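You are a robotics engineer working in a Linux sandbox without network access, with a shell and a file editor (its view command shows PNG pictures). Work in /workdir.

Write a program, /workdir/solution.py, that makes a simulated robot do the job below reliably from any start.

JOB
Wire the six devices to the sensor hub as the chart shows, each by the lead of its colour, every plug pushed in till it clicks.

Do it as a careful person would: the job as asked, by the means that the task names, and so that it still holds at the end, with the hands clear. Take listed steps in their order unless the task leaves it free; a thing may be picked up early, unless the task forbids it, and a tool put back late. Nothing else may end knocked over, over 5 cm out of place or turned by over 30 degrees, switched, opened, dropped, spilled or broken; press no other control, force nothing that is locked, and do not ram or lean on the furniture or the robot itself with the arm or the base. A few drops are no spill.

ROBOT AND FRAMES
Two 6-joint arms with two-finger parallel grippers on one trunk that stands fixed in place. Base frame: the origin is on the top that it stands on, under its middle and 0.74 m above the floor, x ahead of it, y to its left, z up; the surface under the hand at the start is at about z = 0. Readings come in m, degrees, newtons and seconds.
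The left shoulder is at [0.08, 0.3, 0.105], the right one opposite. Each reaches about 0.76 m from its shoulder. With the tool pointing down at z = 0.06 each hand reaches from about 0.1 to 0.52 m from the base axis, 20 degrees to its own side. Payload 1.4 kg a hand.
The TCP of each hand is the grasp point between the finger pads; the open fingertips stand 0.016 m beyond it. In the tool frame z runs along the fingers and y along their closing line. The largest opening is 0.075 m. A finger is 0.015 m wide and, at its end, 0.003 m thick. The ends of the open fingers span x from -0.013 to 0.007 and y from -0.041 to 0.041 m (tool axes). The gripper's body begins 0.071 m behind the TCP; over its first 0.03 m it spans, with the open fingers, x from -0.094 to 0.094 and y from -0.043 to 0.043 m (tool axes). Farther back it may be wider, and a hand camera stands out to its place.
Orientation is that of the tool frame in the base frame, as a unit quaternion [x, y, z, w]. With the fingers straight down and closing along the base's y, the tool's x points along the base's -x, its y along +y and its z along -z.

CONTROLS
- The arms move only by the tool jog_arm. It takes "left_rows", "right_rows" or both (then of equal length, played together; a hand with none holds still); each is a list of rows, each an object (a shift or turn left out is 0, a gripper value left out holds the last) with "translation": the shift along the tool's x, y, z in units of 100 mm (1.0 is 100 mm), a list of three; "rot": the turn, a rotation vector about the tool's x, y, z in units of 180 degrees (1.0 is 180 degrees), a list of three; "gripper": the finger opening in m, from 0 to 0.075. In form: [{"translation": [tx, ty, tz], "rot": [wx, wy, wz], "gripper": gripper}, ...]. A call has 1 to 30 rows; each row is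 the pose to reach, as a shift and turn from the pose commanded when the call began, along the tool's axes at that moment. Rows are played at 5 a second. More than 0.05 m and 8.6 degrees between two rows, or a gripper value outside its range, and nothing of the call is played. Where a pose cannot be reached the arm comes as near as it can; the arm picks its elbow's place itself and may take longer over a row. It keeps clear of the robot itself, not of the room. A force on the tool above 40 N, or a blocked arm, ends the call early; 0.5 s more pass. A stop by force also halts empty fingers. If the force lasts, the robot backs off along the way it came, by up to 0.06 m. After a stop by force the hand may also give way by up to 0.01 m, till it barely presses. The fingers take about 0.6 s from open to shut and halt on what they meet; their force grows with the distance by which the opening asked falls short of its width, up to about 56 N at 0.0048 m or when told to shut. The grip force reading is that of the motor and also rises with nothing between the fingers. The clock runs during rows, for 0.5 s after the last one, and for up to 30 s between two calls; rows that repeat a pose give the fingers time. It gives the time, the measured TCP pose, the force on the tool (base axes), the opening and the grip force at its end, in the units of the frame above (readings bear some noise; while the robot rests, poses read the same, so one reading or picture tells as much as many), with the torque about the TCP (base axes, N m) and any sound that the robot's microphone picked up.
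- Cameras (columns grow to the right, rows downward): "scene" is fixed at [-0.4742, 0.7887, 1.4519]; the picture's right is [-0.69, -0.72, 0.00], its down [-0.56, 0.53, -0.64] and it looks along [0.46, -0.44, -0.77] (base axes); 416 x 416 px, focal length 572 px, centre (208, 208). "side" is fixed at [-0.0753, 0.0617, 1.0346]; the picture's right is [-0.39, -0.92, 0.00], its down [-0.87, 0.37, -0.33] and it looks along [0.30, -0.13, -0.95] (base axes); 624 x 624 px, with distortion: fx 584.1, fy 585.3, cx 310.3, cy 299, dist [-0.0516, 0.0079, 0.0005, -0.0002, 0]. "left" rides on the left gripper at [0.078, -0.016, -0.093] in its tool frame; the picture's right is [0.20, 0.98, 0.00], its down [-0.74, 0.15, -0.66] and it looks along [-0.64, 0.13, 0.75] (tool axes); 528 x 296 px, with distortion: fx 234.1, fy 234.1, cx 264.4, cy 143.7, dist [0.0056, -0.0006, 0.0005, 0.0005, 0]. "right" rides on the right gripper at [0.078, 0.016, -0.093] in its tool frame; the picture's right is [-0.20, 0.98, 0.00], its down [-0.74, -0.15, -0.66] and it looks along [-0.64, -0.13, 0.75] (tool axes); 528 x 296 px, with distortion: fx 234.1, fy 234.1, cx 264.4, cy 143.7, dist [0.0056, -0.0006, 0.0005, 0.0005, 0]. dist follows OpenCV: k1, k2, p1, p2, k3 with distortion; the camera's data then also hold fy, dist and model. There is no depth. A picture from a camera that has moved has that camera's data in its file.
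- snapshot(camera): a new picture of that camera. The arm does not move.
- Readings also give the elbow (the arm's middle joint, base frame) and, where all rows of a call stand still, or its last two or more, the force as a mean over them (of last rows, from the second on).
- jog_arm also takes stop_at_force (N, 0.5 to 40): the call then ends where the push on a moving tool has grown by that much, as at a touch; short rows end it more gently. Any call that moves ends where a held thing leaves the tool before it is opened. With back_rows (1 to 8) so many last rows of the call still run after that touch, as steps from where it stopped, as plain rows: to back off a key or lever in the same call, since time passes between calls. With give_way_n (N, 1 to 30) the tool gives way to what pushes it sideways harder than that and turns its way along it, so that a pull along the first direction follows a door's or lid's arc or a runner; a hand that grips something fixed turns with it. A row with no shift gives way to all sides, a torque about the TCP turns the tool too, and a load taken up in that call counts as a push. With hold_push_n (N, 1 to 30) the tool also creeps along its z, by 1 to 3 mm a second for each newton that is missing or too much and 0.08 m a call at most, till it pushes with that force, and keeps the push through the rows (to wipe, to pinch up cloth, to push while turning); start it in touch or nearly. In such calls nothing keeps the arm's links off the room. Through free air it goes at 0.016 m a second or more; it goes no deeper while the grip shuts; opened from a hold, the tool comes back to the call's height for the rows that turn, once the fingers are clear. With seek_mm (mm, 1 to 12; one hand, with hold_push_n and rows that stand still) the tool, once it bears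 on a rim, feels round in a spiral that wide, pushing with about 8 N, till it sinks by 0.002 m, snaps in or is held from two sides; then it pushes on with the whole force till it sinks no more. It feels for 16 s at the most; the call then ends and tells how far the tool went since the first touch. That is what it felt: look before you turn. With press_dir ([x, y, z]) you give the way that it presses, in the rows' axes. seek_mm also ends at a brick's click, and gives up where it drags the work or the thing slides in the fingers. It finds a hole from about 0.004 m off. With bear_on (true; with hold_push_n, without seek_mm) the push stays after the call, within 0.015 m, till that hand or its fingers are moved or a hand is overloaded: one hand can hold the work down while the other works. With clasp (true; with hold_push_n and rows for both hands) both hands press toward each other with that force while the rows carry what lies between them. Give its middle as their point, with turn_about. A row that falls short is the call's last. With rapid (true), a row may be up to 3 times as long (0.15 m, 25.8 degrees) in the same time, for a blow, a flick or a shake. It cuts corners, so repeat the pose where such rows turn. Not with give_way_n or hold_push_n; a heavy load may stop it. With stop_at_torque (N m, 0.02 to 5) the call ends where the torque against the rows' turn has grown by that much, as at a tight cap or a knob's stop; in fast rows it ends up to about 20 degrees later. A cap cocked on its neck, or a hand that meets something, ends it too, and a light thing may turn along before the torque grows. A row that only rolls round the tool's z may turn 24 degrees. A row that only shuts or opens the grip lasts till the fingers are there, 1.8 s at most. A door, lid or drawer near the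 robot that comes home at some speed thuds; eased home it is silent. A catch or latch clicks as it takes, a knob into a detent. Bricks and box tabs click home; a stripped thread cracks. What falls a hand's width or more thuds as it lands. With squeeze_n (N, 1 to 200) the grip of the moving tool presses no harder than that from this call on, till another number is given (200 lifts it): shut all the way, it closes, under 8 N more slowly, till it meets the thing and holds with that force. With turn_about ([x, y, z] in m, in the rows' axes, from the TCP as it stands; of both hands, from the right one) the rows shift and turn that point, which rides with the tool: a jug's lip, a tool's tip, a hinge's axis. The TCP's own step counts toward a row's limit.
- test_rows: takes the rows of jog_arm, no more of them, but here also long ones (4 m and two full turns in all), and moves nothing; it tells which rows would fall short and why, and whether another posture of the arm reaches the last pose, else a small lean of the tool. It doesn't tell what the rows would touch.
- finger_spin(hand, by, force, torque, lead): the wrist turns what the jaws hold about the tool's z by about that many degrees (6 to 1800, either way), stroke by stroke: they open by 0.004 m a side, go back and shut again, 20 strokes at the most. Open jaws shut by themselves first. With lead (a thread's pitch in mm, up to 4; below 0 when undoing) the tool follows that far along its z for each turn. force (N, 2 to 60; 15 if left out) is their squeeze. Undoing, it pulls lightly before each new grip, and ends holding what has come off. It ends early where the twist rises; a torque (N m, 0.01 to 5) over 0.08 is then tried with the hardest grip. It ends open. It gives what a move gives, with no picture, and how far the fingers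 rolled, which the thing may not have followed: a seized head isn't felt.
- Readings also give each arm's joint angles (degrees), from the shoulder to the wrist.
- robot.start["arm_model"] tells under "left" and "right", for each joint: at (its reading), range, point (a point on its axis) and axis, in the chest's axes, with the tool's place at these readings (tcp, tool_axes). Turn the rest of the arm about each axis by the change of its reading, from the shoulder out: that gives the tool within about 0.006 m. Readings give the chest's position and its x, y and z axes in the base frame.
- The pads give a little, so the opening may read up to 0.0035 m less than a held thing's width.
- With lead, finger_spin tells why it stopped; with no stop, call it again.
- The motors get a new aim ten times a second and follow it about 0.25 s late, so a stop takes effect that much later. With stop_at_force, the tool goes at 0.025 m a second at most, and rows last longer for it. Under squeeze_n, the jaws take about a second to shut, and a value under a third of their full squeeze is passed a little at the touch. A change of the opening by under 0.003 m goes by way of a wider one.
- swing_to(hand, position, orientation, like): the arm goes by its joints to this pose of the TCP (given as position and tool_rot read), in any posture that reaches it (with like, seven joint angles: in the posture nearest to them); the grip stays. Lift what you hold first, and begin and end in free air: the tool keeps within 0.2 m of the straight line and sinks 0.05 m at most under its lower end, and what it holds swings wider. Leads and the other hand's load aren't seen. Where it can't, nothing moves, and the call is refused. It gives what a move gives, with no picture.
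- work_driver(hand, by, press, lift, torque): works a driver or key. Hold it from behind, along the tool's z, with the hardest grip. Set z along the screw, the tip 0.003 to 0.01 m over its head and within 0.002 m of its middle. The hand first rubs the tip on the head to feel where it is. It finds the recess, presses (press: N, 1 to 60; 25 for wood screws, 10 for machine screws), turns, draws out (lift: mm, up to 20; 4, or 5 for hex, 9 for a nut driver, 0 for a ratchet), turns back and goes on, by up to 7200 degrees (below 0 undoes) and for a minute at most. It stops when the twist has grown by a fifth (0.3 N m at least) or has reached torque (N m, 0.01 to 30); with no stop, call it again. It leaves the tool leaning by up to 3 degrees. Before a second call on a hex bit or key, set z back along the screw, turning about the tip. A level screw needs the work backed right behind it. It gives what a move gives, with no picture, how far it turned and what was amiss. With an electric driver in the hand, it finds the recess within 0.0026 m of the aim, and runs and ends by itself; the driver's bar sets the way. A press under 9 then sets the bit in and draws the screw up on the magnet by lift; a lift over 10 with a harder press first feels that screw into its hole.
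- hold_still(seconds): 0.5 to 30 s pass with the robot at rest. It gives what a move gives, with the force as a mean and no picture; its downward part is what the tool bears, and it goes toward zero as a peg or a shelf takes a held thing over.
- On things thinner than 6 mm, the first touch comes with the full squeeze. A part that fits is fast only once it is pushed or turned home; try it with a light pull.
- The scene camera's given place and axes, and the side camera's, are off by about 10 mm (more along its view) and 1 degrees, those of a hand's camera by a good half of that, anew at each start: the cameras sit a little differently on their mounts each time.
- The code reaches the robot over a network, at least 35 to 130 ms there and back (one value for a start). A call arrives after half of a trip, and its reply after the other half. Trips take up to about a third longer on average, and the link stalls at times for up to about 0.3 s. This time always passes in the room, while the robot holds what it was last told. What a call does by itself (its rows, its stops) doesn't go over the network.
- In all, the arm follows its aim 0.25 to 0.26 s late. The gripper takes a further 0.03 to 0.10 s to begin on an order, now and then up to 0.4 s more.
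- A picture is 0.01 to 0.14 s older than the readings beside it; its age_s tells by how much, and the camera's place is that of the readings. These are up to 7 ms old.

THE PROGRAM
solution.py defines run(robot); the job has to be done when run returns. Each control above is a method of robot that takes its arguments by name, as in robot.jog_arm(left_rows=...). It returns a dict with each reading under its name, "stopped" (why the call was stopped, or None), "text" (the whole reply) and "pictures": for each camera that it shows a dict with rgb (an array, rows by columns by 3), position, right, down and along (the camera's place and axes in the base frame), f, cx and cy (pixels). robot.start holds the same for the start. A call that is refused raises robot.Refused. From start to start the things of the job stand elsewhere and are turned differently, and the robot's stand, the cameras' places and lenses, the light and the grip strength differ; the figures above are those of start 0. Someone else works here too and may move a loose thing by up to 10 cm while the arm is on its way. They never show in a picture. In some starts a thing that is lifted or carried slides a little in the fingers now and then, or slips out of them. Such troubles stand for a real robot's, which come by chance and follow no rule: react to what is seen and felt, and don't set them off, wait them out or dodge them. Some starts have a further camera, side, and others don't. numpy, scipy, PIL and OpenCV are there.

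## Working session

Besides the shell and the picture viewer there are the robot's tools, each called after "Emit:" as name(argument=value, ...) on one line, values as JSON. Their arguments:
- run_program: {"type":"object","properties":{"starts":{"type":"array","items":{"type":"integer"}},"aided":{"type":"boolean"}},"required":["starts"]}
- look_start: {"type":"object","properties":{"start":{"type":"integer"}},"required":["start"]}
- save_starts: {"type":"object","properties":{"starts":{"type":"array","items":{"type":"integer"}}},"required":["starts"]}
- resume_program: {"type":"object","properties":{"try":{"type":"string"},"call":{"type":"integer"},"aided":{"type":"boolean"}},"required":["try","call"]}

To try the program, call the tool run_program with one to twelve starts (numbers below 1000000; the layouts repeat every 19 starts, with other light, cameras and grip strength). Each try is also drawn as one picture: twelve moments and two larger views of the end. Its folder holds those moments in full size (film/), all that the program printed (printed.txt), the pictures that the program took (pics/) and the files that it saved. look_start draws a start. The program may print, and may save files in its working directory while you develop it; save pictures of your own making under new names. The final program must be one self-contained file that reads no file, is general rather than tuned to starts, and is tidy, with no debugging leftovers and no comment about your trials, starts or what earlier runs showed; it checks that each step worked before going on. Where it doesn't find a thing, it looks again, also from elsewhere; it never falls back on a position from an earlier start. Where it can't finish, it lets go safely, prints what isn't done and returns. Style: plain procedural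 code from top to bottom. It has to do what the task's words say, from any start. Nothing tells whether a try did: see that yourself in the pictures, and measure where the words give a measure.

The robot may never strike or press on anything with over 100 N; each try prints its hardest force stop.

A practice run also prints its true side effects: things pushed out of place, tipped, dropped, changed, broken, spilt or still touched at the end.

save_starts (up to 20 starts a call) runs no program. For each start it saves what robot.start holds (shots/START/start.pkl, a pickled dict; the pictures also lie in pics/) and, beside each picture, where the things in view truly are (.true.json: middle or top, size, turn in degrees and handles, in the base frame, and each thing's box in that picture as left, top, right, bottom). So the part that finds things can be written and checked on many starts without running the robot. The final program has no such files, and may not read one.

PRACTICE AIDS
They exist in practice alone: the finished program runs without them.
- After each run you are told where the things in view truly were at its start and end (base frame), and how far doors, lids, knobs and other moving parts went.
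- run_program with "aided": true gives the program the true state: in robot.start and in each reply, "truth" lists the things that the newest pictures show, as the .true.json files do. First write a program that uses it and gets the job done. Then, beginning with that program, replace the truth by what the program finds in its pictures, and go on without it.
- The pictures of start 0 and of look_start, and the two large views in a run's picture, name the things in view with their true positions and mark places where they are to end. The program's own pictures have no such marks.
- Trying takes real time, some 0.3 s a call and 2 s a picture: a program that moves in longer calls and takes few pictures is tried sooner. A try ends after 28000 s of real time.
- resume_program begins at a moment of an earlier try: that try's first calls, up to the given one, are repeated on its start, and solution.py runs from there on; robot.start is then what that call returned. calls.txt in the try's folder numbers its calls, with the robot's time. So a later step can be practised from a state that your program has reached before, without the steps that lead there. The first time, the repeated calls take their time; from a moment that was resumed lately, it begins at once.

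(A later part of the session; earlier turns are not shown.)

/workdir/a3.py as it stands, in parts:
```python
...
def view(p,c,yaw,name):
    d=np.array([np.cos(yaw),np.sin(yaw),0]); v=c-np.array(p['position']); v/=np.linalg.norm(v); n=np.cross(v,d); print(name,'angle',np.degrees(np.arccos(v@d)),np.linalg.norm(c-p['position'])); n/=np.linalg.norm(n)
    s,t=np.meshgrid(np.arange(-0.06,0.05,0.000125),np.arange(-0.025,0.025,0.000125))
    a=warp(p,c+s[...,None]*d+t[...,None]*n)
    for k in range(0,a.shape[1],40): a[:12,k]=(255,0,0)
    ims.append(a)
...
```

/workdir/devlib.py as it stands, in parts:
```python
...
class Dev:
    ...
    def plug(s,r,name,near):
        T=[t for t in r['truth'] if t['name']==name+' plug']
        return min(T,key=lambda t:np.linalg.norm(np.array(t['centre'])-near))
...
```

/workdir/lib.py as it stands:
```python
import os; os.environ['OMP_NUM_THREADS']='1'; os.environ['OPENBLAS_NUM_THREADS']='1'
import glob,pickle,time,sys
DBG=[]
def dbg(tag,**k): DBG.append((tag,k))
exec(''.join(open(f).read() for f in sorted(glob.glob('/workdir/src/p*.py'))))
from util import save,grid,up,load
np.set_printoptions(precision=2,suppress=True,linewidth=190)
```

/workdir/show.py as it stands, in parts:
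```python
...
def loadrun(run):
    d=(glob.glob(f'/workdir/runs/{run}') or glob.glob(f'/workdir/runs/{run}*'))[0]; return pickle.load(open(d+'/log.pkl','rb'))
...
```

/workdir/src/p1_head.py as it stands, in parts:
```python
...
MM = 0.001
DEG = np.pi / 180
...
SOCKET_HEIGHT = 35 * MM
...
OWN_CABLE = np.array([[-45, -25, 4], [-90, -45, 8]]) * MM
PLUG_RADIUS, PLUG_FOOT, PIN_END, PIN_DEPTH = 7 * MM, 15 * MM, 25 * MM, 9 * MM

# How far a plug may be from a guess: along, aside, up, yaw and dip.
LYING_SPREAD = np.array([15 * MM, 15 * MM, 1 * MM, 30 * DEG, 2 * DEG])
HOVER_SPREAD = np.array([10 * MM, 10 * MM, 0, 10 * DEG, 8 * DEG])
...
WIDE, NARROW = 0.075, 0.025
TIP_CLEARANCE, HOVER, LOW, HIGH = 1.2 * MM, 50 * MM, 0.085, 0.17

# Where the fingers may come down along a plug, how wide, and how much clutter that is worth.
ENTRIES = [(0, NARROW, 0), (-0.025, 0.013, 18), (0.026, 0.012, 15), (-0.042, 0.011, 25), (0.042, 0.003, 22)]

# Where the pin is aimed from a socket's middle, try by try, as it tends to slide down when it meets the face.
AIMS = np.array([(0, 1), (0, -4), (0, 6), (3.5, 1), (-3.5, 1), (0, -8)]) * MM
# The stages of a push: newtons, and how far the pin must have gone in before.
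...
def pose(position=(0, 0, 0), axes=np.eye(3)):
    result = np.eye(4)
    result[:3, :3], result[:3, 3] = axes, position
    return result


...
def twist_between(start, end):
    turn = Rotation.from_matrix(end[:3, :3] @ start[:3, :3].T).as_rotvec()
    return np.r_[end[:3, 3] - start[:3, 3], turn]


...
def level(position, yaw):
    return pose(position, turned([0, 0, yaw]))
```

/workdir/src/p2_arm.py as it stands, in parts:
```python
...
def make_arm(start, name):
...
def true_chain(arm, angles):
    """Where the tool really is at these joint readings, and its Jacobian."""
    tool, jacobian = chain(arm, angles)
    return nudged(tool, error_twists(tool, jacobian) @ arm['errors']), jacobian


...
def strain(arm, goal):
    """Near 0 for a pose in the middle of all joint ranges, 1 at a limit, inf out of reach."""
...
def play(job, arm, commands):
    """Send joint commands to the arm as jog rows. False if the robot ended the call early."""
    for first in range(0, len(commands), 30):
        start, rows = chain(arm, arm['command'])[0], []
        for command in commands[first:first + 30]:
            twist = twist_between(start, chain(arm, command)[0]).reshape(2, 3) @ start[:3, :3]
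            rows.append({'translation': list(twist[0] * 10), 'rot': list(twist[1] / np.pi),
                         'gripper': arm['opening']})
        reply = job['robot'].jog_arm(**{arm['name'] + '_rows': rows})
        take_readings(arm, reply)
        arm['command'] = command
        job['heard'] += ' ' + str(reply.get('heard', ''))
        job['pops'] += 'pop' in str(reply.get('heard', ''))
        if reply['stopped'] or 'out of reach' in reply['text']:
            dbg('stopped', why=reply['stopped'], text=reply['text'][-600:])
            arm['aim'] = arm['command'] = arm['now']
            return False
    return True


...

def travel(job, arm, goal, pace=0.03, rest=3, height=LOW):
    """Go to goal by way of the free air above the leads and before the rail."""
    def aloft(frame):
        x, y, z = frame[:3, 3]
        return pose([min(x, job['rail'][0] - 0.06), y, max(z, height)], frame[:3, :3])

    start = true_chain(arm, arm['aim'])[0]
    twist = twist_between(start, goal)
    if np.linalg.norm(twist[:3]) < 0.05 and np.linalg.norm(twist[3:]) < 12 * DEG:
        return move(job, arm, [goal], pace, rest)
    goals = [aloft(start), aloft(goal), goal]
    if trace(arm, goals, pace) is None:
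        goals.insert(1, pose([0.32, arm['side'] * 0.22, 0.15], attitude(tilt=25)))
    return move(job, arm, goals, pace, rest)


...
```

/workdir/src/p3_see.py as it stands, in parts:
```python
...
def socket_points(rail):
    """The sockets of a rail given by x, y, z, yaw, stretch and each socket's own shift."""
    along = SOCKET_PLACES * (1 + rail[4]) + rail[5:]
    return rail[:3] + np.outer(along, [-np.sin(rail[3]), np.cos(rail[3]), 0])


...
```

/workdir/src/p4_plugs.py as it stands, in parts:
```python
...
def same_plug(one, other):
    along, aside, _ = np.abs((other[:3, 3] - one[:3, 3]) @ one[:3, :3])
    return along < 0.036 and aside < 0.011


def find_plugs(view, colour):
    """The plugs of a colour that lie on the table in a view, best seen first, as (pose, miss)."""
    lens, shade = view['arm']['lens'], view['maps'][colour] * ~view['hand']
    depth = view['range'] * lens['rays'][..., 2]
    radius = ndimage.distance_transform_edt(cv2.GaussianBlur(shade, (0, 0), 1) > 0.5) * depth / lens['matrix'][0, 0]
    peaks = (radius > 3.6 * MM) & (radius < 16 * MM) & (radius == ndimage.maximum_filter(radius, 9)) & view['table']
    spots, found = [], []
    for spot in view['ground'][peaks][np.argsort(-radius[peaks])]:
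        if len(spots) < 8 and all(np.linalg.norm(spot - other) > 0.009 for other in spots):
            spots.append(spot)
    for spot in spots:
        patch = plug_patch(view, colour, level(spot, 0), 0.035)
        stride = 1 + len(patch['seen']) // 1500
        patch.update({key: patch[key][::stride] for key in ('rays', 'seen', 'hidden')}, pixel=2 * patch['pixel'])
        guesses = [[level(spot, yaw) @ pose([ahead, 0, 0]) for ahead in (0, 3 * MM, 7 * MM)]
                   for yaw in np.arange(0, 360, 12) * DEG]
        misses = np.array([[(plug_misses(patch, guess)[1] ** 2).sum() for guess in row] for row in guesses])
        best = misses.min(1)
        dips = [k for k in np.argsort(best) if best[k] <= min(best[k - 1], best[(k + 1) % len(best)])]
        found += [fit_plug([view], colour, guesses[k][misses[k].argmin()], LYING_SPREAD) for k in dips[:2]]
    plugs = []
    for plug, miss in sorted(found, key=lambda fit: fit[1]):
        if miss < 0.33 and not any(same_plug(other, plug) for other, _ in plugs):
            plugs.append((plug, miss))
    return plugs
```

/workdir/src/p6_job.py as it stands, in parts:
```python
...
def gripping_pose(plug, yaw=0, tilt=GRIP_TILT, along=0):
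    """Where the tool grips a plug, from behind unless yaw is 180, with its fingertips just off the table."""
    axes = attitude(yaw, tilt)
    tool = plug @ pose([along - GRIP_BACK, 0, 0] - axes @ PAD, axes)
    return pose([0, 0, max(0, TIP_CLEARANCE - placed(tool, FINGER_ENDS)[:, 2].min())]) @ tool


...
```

Emit:
resume_program(try="015_start0", call=126)

```text
start 0: the program ran to its end; ended at 196 s after 1 calls; force stops 0; side effects: sw green lead b is still touched; picture: runs/016_start0/film.png
truly, at the start (base frame, m): grey lead middle [0.224, 0.185, 0.003]; grey plug middle [0.345, 0.223, 0.007], turned -88.0 degrees; grey plug middle [0.348, 0.159, 0.007], turned -88.0 degrees; yellow lead middle [0.211, 0.069, 0.004]; yellow plug middle [0.337, 0.093, 0.007], turned -95.0 degrees; yellow plug middle [0.329, 0.024, 0.007], turned -91.0 degrees; orange lead middle [0.22, 0.319, 0.003]; orange plug middle [0.334, 0.373, 0.007], turned -79.0 degrees; orange plug middle [0.347, 0.31, 0.007], turned -79.0 degrees; blue lead middle [0.197, -0.149, 0.003]; blue plug middle [0.317, -0.186, 0.007], turned -122.0 degrees; blue plug middle [0.284, -0.241, 0.007], turned -122.0 degrees; green lead middle [0.213, -0.401, 0.003]; green plug middle [0.318, -0.33, 0.007], turned -70.0 degrees; green plug middle [0.339, -0.39, 0.007], turned -70.0 degrees; purple lead middle [0.259, 0.001, 0.003]
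truly, at the end (base frame, m): grey lead middle [0.275, 0.295, 0.011]; grey plug middle [0.405, 0.387, 0.035], turned -90.0 degrees; grey plug middle [0.333, 0.129, 0.007], turned -153.0 degrees; yellow lead middle [0.28, 0.19, 0.01]; yellow plug middle [0.405, 0.297, 0.035], turned -90.0 degrees; yellow plug middle [0.342, 0.018, 0.007], turned -144.0 degrees; orange lead middle [0.22, 0.319, 0.003]; orange plug middle [0.334, 0.373, 0.007], turned -79.0 degrees; orange plug middle [0.347, 0.31, 0.007], turned -79.0 degrees; blue lead middle [0.198, -0.151, 0.003]; blue plug middle [0.319, -0.193, 0.007], turned -122.0 degrees; blue plug middle [0.284, -0.241, 0.007], turned -121.0 degrees; green lead middle [0.269, -0.282, 0.011]; green plug middle [0.36, -0.302, 0.007], turned -124.0 degrees; green plug middle [0.405, -0.273, 0.035], turned -90.0 degrees; purple lead middle [0.297, -0.246, 0.013]
clock: 194.3
left_position: [0.2716, 0.3862, 0.199]
left_tool_rot: [-0.013, 0.99, -0.018, 0.14]
left_ft_force: [-0.1, 0.0, -0.1]
left_torque: [0.02, -0.02, -0.01]
left_finger_gap: 0.0222
left_grasp_force: 0.1
left_joint angles: [-24.1, -11.0, 0.0, 96.6, 80.3, 81.7, -21.5]
left_elbow: [0.032, 0.2881, 0.3641]
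right_position: [0.3992, -0.2751, 0.0339]
right_tool_rot: [0.03, 0.947, -0.006, 0.321]
right_ft_force: [-26.4, 0.6, -6.9]
right_torque: [0.05, 0.2, 0.01]
right_finger_gap: 0.0123
right_grasp_force: 56.0
right_joint angles: [5.7, -3.0, 0.0, 134.4, 11.5, 95.1, 7.5]
right_elbow: [0.0662, -0.2991, 0.3689]
right joints allow a turn about the tool's z of: [110.0, -130.0]
chest position: [0.0001, -0.0002, 0.1051]
chest axes: [[1.0, 0.0, -0.0001], [0.0, 1.0, 0.0], [0.0001, 0.0, 1.0]]
heard: snap
stops so far: 1
clock: 196.4
left_position: [0.2717, 0.3861, 0.199]
left_tool_rot: [-0.014, 0.99, -0.018, 0.14]
left_ft_force: [0.8, -0.8, 0.3]
left_mean force: [0.01, -0.12, -0.05]
left_torque: [0.01, 0.01, 0.05]
left_finger_gap: 0.0222
left_grasp_force: 0.0
left_joint angles: [-24.1, -11.0, 0.0, 96.6, 80.3, 81.7, -21.4]
left_elbow: [0.032, 0.2881, 0.3641]
right_position: [0.3943, -0.2757, 0.0308]
right_tool_rot: [0.027, 0.95, -0.007, 0.31]
right_ft_force: [-0.5, -0.1, -2.7]
right_mean force: [1.13, 0.2, -3.63]
right_torque: [-0.02, 0.08, 0.02]
right_finger_gap: 0.0123
right_grasp_force: 55.8
right_joint angles: [5.7, -2.9, 0.0, 134.5, 12.5, 95.1, 7.3]
right_elbow: [0.0669, -0.299, 0.3688]
chest position: [0.0001, -0.0002, 0.1051]
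chest axes: [[1.0, 0.0, 0.0], [0.0, 1.0, 0.0], [0.0, 0.0, 1.0]]
stops so far: 1
```

```bash
cd /workdir; cat > solution.py <<'EOF'
def run(robot):
    def s(n, r): print(n, r['clock'], r['right_ft_force'], r['right_position'], r['right_joint angles'][4], r.get('stopped'), r.get('heard'))
    s('start', robot.start)
    s('jog', robot.jog_arm(right_rows=[{}, {}]))
    s('hold', robot.hold_still(seconds=0.5))
    s('jog', robot.jog_arm(right_rows=[{}, {}]))
EOF
```

```text
(no output)
```

Emit:
resume_program(try="015_start0", call=126)

```text
start 0: the program ran to its end; ended at 198 s after 3 calls; force stops 0; side effects: sw green lead b is still touched; picture: runs/017_start0/film.png
truly, at the start (base frame, m): grey lead middle [0.224, 0.185, 0.003]; grey plug middle [0.345, 0.223, 0.007], turned -88.0 degrees; grey plug middle [0.348, 0.159, 0.007], turned -88.0 degrees; yellow lead middle [0.211, 0.069, 0.004]; yellow plug middle [0.337, 0.093, 0.007], turned -95.0 degrees; yellow plug middle [0.329, 0.024, 0.007], turned -91.0 degrees; orange lead middle [0.22, 0.319, 0.003]; orange plug middle [0.334, 0.373, 0.007], turned -79.0 degrees; orange plug middle [0.347, 0.31, 0.007], turned -79.0 degrees; blue lead middle [0.197, -0.149, 0.003]; blue plug middle [0.317, -0.186, 0.007], turned -122.0 degrees; blue plug middle [0.284, -0.241, 0.007], turned -122.0 degrees; green lead middle [0.213, -0.401, 0.003]; green plug middle [0.318, -0.33, 0.007], turned -70.0 degrees; green plug middle [0.339, -0.39, 0.007], turned -70.0 degrees; purple lead middle [0.259, 0.001, 0.003]
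truly, at the end (base frame, m): grey lead middle [0.275, 0.295, 0.011]; grey plug middle [0.405, 0.387, 0.035], turned -90.0 degrees; grey plug middle [0.333, 0.129, 0.007], turned -153.0 degrees; yellow lead middle [0.28, 0.19, 0.01]; yellow plug middle [0.405, 0.297, 0.035], turned -90.0 degrees; yellow plug middle [0.342, 0.018, 0.007], turned -144.0 degrees; orange lead middle [0.22, 0.319, 0.003]; orange plug middle [0.334, 0.373, 0.007], turned -79.0 degrees; orange plug middle [0.347, 0.31, 0.007], turned -79.0 degrees; blue lead middle [0.198, -0.151, 0.003]; blue plug middle [0.319, -0.193, 0.007], turned -122.0 degrees; blue plug middle [0.284, -0.241, 0.007], turned -121.0 degrees; green lead middle [0.269, -0.282, 0.011]; green plug middle [0.36, -0.302, 0.007], turned -124.0 degrees; green plug middle [0.405, -0.273, 0.035], turned -90.0 degrees; purple lead middle [0.297, -0.246, 0.013]
start 194.3 [-26.4, 0.6, -6.9] [0.3992, -0.2751, 0.0339] 11.5 None snap
jog 195.8 [0.3, -0.1, -3.5] [0.3943, -0.2757, 0.0308] 12.5 None None
hold 197.0 [-0.7, -0.8, -2.0] [0.3943, -0.2757, 0.0308] 12.5 None None
jog 198.0 [-0.3, 0.8, -2.6] [0.3943, -0.2757, 0.0308] 12.5 None None
```

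Emit:
resume_program(try="015_start0", call=125)

```text
start 0: the program ran to its end; ended at 196 s after 3 calls; force stops 0; side effects: sw green lead b is still touched; picture: runs/018_start0/film.png
truly, at the start (base frame, m): grey lead middle [0.224, 0.185, 0.003]; grey plug middle [0.345, 0.223, 0.007], turned -88.0 degrees; grey plug middle [0.348, 0.159, 0.007], turned -88.0 degrees; yellow lead middle [0.211, 0.069, 0.004]; yellow plug middle [0.337, 0.093, 0.007], turned -95.0 degrees; yellow plug middle [0.329, 0.024, 0.007], turned -91.0 degrees; orange lead middle [0.22, 0.319, 0.003]; orange plug middle [0.334, 0.373, 0.007], turned -79.0 degrees; orange plug middle [0.347, 0.31, 0.007], turned -79.0 degrees; blue lead middle [0.197, -0.149, 0.003]; blue plug middle [0.317, -0.186, 0.007], turned -122.0 degrees; blue plug middle [0.284, -0.241, 0.007], turned -122.0 degrees; green lead middle [0.213, -0.401, 0.003]; green plug middle [0.318, -0.33, 0.007], turned -70.0 degrees; green plug middle [0.339, -0.39, 0.007], turned -70.0 degrees; purple lead middle [0.259, 0.001, 0.003]
truly, at the end (base frame, m): grey lead middle [0.275, 0.295, 0.011]; grey plug middle [0.405, 0.387, 0.035], turned -90.0 degrees; grey plug middle [0.333, 0.129, 0.007], turned -153.0 degrees; yellow lead middle [0.28, 0.19, 0.01]; yellow plug middle [0.405, 0.297, 0.035], turned -90.0 degrees; yellow plug middle [0.342, 0.018, 0.007], turned -144.0 degrees; orange lead middle [0.22, 0.319, 0.003]; orange plug middle [0.334, 0.373, 0.007], turned -79.0 degrees; orange plug middle [0.347, 0.31, 0.007], turned -79.0 degrees; blue lead middle [0.198, -0.151, 0.003]; blue plug middle [0.318, -0.193, 0.007], turned -122.0 degrees; blue plug middle [0.284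, -0.241, 0.007], turned -121.0 degrees; green lead middle [0.265, -0.283, 0.011]; green plug middle [0.358, -0.303, 0.007], turned -123.0 degrees; green plug middle [0.401, -0.273, 0.035], turned -90.0 degrees; purple lead middle [0.297, -0.245, 0.013]
start 192.9 [-16.4, -0.2, -10.9] [0.3937, -0.2747, 0.0335] 11.9 None None
jog 194.1 [-15.5, 0.2, -10.6] [0.394, -0.2747, 0.0336] 11.9 None None
hold 195.2 [-14.9, -0.6, -11.2] [0.3941, -0.2747, 0.0337] 11.9 None None
jog 196.3 [-15.2, -0.5, -10.8] [0.3943, -0.2747, 0.0341] 11.9 None None
```

```bash
cd /workdir; cat > t9.py <<'EOF'
from show import *
rows=[]
for run in ['015_start0','015_start1','015_start2','015_start6','015_start8']:
    L,st,job=loadrun(run)
    for i,(tag,t,c,d,truth) in enumerate(L):
        if tag=='look': now,name,err=d['now'],d['arm'],d['errors']
        if tag=='reply': rep=d
        if tag=='lined': ld=d
        if tag=='push' and d['force']>=16:
            arm=dict(job['arms'][name],errors=err)
            tool,J=true_chain(arm,now); F=np.array([d['force'],0,0.])
            dq=J.T@np.r_[F,np.cross(ld['tip']-tool[:3,3],F)]/JOINT_STIFFNESS
            tw=twist_between(tool,true_chain(arm,now+dq)[0])
            nxt=[x for x in L[i+1:i+12] if x[0]=='move'][:1]
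            off=np.linalg.norm(nxt[0][3]['off'][:3])*1e3 if nxt else -1
            rows.append((np.linalg.norm(tw[:3])*1e3,np.linalg.norm(tw[3:])/DEG,np.linalg.norm(rep[name+'_ft_force']),d['force'],bool(rep['stopped']),off,run[-2:],round(t),ld['socket']))
rows.sort(key=lambda r:-r[2])
for r in rows[:22]: print('%.0fmm %.1fdeg F%.1f'%r[:3],r[3:5],'off %.0f'%r[5],r[6:])
print(len(rows)); print(sorted([round(r[0]) for r in rows])[-20:])
EOF
python3 t9.py
```

```text
93mm 23.7deg F37.2 (22, False) off 5 ('t6', 474, 7)
81mm 20.5deg F36.0 (19, False) off 7 ('t6', 443, 7)
80mm 20.3deg F34.8 (19, False) off 8 ('t6', 459, 7)
81mm 20.5deg F34.7 (19, False) off 5 ('t6', 472, 7)
80mm 20.2deg F34.6 (19, False) off 8 ('t6', 386, 7)
80mm 20.3deg F32.9 (19, False) off 2 ('t6', 407, 7)
65mm 15.9deg F30.5 (16, False) off 4 ('t2', 162, 1)
100mm 22.8deg F30.2 (19, False) off 3 ('t8', 155, 1)
68mm 17.1deg F29.6 (16, False) off 8 ('t6', 458, 7)
101mm 22.7deg F29.2 (19, False) off 2 ('t6', 151, 1)
69mm 17.2deg F29.2 (16, False) off 5 ('t6', 471, 7)
98mm 22.6deg F29.0 (19, False) off 3 ('t6', 81, 0)
72mm 18.8deg F28.9 (19, False) off 4 ('t0', 553, 9)
92mm 21.6deg F27.8 (19, False) off 3 ('t1', 297, 10)
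68mm 17.1deg F27.6 (16, False) off 2 ('t6', 406, 7)
67mm 17.0deg F27.5 (16, False) off 8 ('t6', 385, 7)
103mm 23.2deg F27.0 (19, False) off 2 ('t2', 78, 0)
80mm 20.2deg F26.5 (19, False) off 2 ('t8', 563, 3)
68mm 17.2deg F26.3 (16, False) off 7 ('t6', 442, 7)
104mm 24.0deg F25.9 (19, False) off 3 ('t1', 82, 0)
98mm 22.2deg F25.8 (19, False) off 2 ('t6', 229, 10)
71mm 18.8deg F25.8 (19, False) off 3 ('t8', 279, 6)
91
[90, 91, 91, 92, 92, 92, 93, 93, 93, 96, 98, 98, 99, 100, 101, 103, 104, 104, 104, 107]
```

```bash
cd /workdir; python3 br.py 015_start2 015_start6 015_start8 330 700 | grep -v '^[0-9]* v[0-9]* [a-z]* $'
```

```text
== 015_start2 
347 v55 grey 436,242 y-1 m0.05 >s4 l hov56 m0.16 p-15/0 E87,18,25>-25 G2.2 minf A-0.1 m0.28 L59:-2/4/13 OK
394 v63 purp 341,-34 y101 m0.04 >s7 r hov64 m0.06 p-3 E137,32,127,25,43>-42 NOGRIP 6.7
418 v65 purp 339,-25 y99 m0.04 >s7 r hov66 m0.06 p-1 E66,18,59,25,22>-25 NOGRIP 8.0
445 v67 purp 341,-29 y95 m0.02 >s7 r hov68 m0.03 p-2 E14,18,56,25,26>0 G1.9 m0.20 A2.8 m0.27 L71:5/7/9 L72:7/11/18 OK
493 v73 blue 356,-258 y-64 m0.01 >s9 r hov74 m0.01 p-2/0 E0,18,36,25,43>0 G1.1 m0.03 A0.3 m0.04 L77:2/5/9/15 OK
532 v78 oran 368,235 y69 m0.01|477,-87 y-0 m0.05 >s2 l hov79 m0.02 p-2/0 E0,18,15,25,22>0 G-1.5 m0.04 A0.6 m0.03 L82:4/9/17 OK
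565 v83 yell 444,112 y-25 m0.03 >s3 l hov84 m0.03 p-17/-20 E0,18,25>0 NOGRIP 24.3
578 v85 yell 444,113 y-15 m0.04 >s3 l hov86 m0.07 p-8/-20 E0,18,25>0 G3.6 m0.09 A1.8 m0.07 L89:6/7/10
== 015_start6  hov51 minf p-3 E87,18,30,25,42>-25 NOGRIP 6.3
351 v52 purp 380,39 y105 m0.09 >s7 r hov53 m0.21 p3 E122,111,15,60,22>26 G-0.9 m0.43 A-0.6 m0.20 L56:-2/23/28/29 [388 F 40 N]/24 L57:17/25/28/29 [408 F 40 N]/24 L58:23/25/28 A0.9 m0.29 L60:10/25/29/30 [444 F 40 N]/23 L61:15/25/29/30 [460 F 40 N]/24 L62:10/24/28/29/30 down
487 v63 purp 386,-15 y46 m0.01 >s7 r hov64 m0.01 p-7 E0,18,15,31,22>0 G2.1 m0.07 A-2.8 m0.20 L67:1/5/12 OK
518 v68 blue 379,-203 y-53 m0.01 >s9 r hov69 m0.01 p-2/0 E0,18,15,25,23>0 G0.1 m0.05 A0.2 m0.06 L72:3/6/13 OK
554 v73 oran 472,-36 y3 m0.07 >s2 NO GRIP
562 v75 oran 438,-10 y-148 m0.22 >s2 r(180, 39) hov76 m0.42 p-31/-3 E0,43,22>0 NOGRIP 15.3
590 v79 oran 459,-7 y84 m0.25 >s2 NO GRIP
597 v80 yell 414,34 y-53 m0.01 >s3 l
== 015_start8  hov51 m0.01 p-1 E47,18,121,25,73>-25 G0.2 m0.04 A0.4 m0.05 L54:4/7/14 OK
366 v55 blue 381,-333 y-113 m0.03 >s9 r(180, 20) hov56 m0.03 p-13/-19 E22,58,172,26>0 G0.5 m0.03 down
389 v58 blue 354,-240 y-117 m0.04|409,-232 y-23 m0.30 >s9 r(180, 20) hov59 m0.03 p-22/-32 E84,84,15,98,22>26 G2.4 m0.11 down
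418 v61 blue 409,-225 y-58 m0.26|380,-199 y157 m0.31 >s9 r hov62 m0.89 p-26/-37
430 v63 oran 346,245 y74 m0.02|478,-84 y1 m0.06 >s2 r hov64 m0.03 p-5/-10 E153,134,40,42>26 NOGRIP 15.1
462 v65 oran 347,234 y71 m0.04 >s2 r hov66 m0.06 p7/-9 E74,47,39,25,54>-42 NOGRIP 7.0
491 v67 oran 353,251 y75 m0.03 >s2 r hov68 m0.04 p22/0 E72,96,38,25>-42 [502 F 40 N] NOGRIP 10.9 [505 F 42 N]
513 v69 yell 359,93 y-61 m0.03|337,232 y-149 m0.15 >s3 l hov70 m0.08 p1/0 E37,32,83,26,149>-42 NOGRIP 24.8
533 v71 yell 360,77 y-71 m0.08 >s3 l hov72 m0.09 p2/0 E5,39,56,32,83>0 G1.2 m0.06 A0.8 m0.08 L75:2/5/9/13 OK
574 v76 gree 362,-354 y-114 m0.02 >s8 r(180, 5) hov77 m0.01 p2/0 E0,19,15,58,22>0 G-1.2 m0.14 down
```

```bash
cd /workdir; cp -r src src_v015
python3 - <<'EOF'
import re
def sub(f,a,b):
    s=open(f).read(); assert s.count(a)==1,(f,a,s.count(a)); open(f,'w').write(s.replace(a,b))
f='src/p2_arm.py'
sub(f,"""        if reply['stopped'] or 'out of reach' in reply['text']:
            dbg('stopped', why=reply['stopped'], text=reply['text'][-600:])
""","""        gave_way = (np.abs(command - arm['now']).max() > 10 * DEG
                    and np.linalg.norm(reply[arm['name'] + '_ft_force']) < 8)
        if reply['stopped'] or 'out of reach' in reply['text'] or gave_way:
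            dbg('stopped', why=reply['stopped'], text=reply['text'][-600:], gave_way=gave_way)
""")
sub(f,"""def travel(job, arm, goal, pace=0.03, rest=3, height=LOW):""","""def travel(job, arm, goal, pace=0.03, rest=3):""")
sub(f,"max(z, height)","max(z, LOW)")
f='src/p1_head.py'
sub(f,"TIP_CLEARANCE, HOVER, LOW, HIGH = 1.2 * MM, 50 * MM, 0.085, 0.17","TIP_CLEARANCE, HOVER, LOW = 1.2 * MM, 50 * MM, 0.085")
sub(f,"""# Where the fingers may come down along a plug, how wide, and how much clutter that is worth.
ENTRIES = [(0, NARROW, 0), (-0.025, 0.013, 18), (0.026, 0.012, 15), (-0.042, 0.011, 25), (0.042, 0.003, 22)]
""","""# Where the fingers may come down along a plug, how wide, and how much clutter that is worth.
# From ahead they slide back to the plug. From behind they drag it out by its tail.
ENTRIES = [(0, NARROW, 0), (0.026, 0.012, 15), (0.042, 0.003, 22),
           (-0.017, 0.016, 25), (-0.03, 0.014, 28), (-0.045, 0.016, 35)]
""")
sub(f,"PLUG_RADIUS, PLUG_FOOT, PIN_END, PIN_DEPTH = 7 * MM, 15 * MM, 25 * MM, 9 * MM\n","PLUG_RADIUS, PLUG_FOOT, PIN_END, PIN_DEPTH = 7 * MM, 15 * MM, 25 * MM, 9 * MM\n# How far a plug may be taken from its seated twin with the cable still slack.\nTETHER = 0.34\n")
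f='src/p4_plugs.py'
sub(f,'''def find_plugs(view, colour):
    """The plugs of a colour that lie on the table in a view, best seen first, as (pose, miss)."""
''','''def is_seated(job, view, colour, plug):
    """Whether what looks like a lying plug is something on the rail, seen from above."""
    origin = view['eye'][:3, 3]
    spot = origin + (plug[:3, 3] - origin) * (origin[2] - SOCKET_HEIGHT) / (origin[2] - plug[2, 3])
    seats = [socket_points(job['rail'])[socket] - [0.022, 0, 0] for socket, own in job['filled'].items() if own == colour]
    return plug[0, 3] > job['rail'][0] - 4 * MM or any(np.linalg.norm((spot - seat) * (0.6, 1, 1)) < 0.012 for seat in seats)


def find_plugs(job, view, colour):
    """The plugs of a colour that lie on the table in a view, best seen first, as (pose, miss)."""
''')
sub(f,"if miss < 0.33 and not any(same_plug(other, plug) for other, _ in plugs):","if miss < 0.33 and not is_seated(job, view, colour, plug) and not any(same_plug(p, plug) for p, _ in plugs):")
EOF
cat > t10.py <<'EOF'
from show import *
# reach map for the grip from behind
L,st,job=loadrun('015_start1'); arm=make_arm(st,'left')
for tilt in (39,20):
  for yaw in (0,-40,40):
    print('tilt',tilt,'yaw',yaw)
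    for x in (.18,.22,.26,.30,.34):
        print(x,' '.join('%3s'%('--' if not np.isfinite(s) else '%d'%(s*100)) for s in [max(strain(arm,pose([0,0,h])@gripping_pose(level([x,y,.007],yaw*DEG),0,tilt)) for h in (0,.05)) for y in np.arange(.55,-.26,-.05)]))
EOF
python3 t10.py
```

```text
tilt 39 yaw 0
0.18  44  41  52  65  74  90  74  65  52  41  44  46  48  51  65  --  --
0.22  33  38  53  66  75  78  75  66  53  38  33  36  39  44  58  --  --
0.26  24  36  50  62  70  73  70  62  50  36  24  28  31  38  53  --  --
0.3  20  32  44  55  62  65  62  54  44  32  20  22  26  34  49  --  --
0.34  15  26  36  45  51  54  51  45  36  26  15  17  23  32  48  --  --
tilt 39 yaw -40
0.18  --  --  --  93  78  73  75  78  74  63  49  35  21  18  18  19  27
0.22  --  92  83  71  55  65  73  75  70  59  46  32  20  14  15  16  26
0.26  86  78  68  54  48  59  66  67  62  53  41  28  17  12  13  15  26
0.3  75  66  56  43  41  50  56  56  52  44  34  23  13   9  11  16  29
0.34  65  56  47  36  32  40  44  45  41  35  26  17   9   8  10  17  49
tilt 39 yaw 40
0.18  49  63  74  78  75  73  78  93  --  --  --  --  --  --  --  --  --
0.22  46  59  70  75  73  65  55  71  84  92  --  --  --  --  --  --  --
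0.26  41  53  62  67  66  59  48  54  68  78  86  92  --  --  --  --  --
0.3  34  44  52  56  56  50  41  43  56  66  75  82  --  --  --  --  --
0.34  26  35  41  45  44  40  32  36  47  56  65  78  --  --  --  --  --
tilt 20 yaw 0
0.18  40  40  42  53  60  62  60  52  42  40  40  43  48  58  74  --  --
0.22  36  35  37  46  53  55  53  46  37  35  37  40  46  56  75  --  --
0.26  34  31  30  38  44  46  44  38  30  31  34  38  45  57  79  --  --
0.3  33  29  27  30  34  36  34  30  27  29  33  38  46  59  90  --  --
0.34  33  29  26  25  24  26  24  25  26  29  33  39  48  64  --  --  --
tilt 20 yaw -40
0.18  87  79  70  62  62  59  60  56  48  37  26  26  29  34  43  62  --
0.22  75  67  57  51  49  52  52  49  41  31  24  25  28  34  44  67  --
0.26  66  57  48  44  41  42  43  40  33  25  23  25  29  35  47  --  --
0.3  58  50  44  40  36  32  33  30  25  23  24  26  30  38  52  --  --
0.34  57  49  43  38  33  30  27  25  24  23  25  28  33  42  63  --  --
tilt 20 yaw 40
0.18  26  37  48  56  60  59  62  62  70  79  87  92  96  --  --  --  --
0.22  24  32  41  49  52  52  49  51  57  67  75  81  86  --  --  --  --
0.26  23  25  33  40  43  42  41  44  48  57  66  72  78  --  --  --  --
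0.3  24  23  25  30  33  32  36  40  44  50  58  66  80  --  --  --  --
0.34  25  23  24  25  27  30  33  38  43  49  57  68  85  --  --  --  --
```

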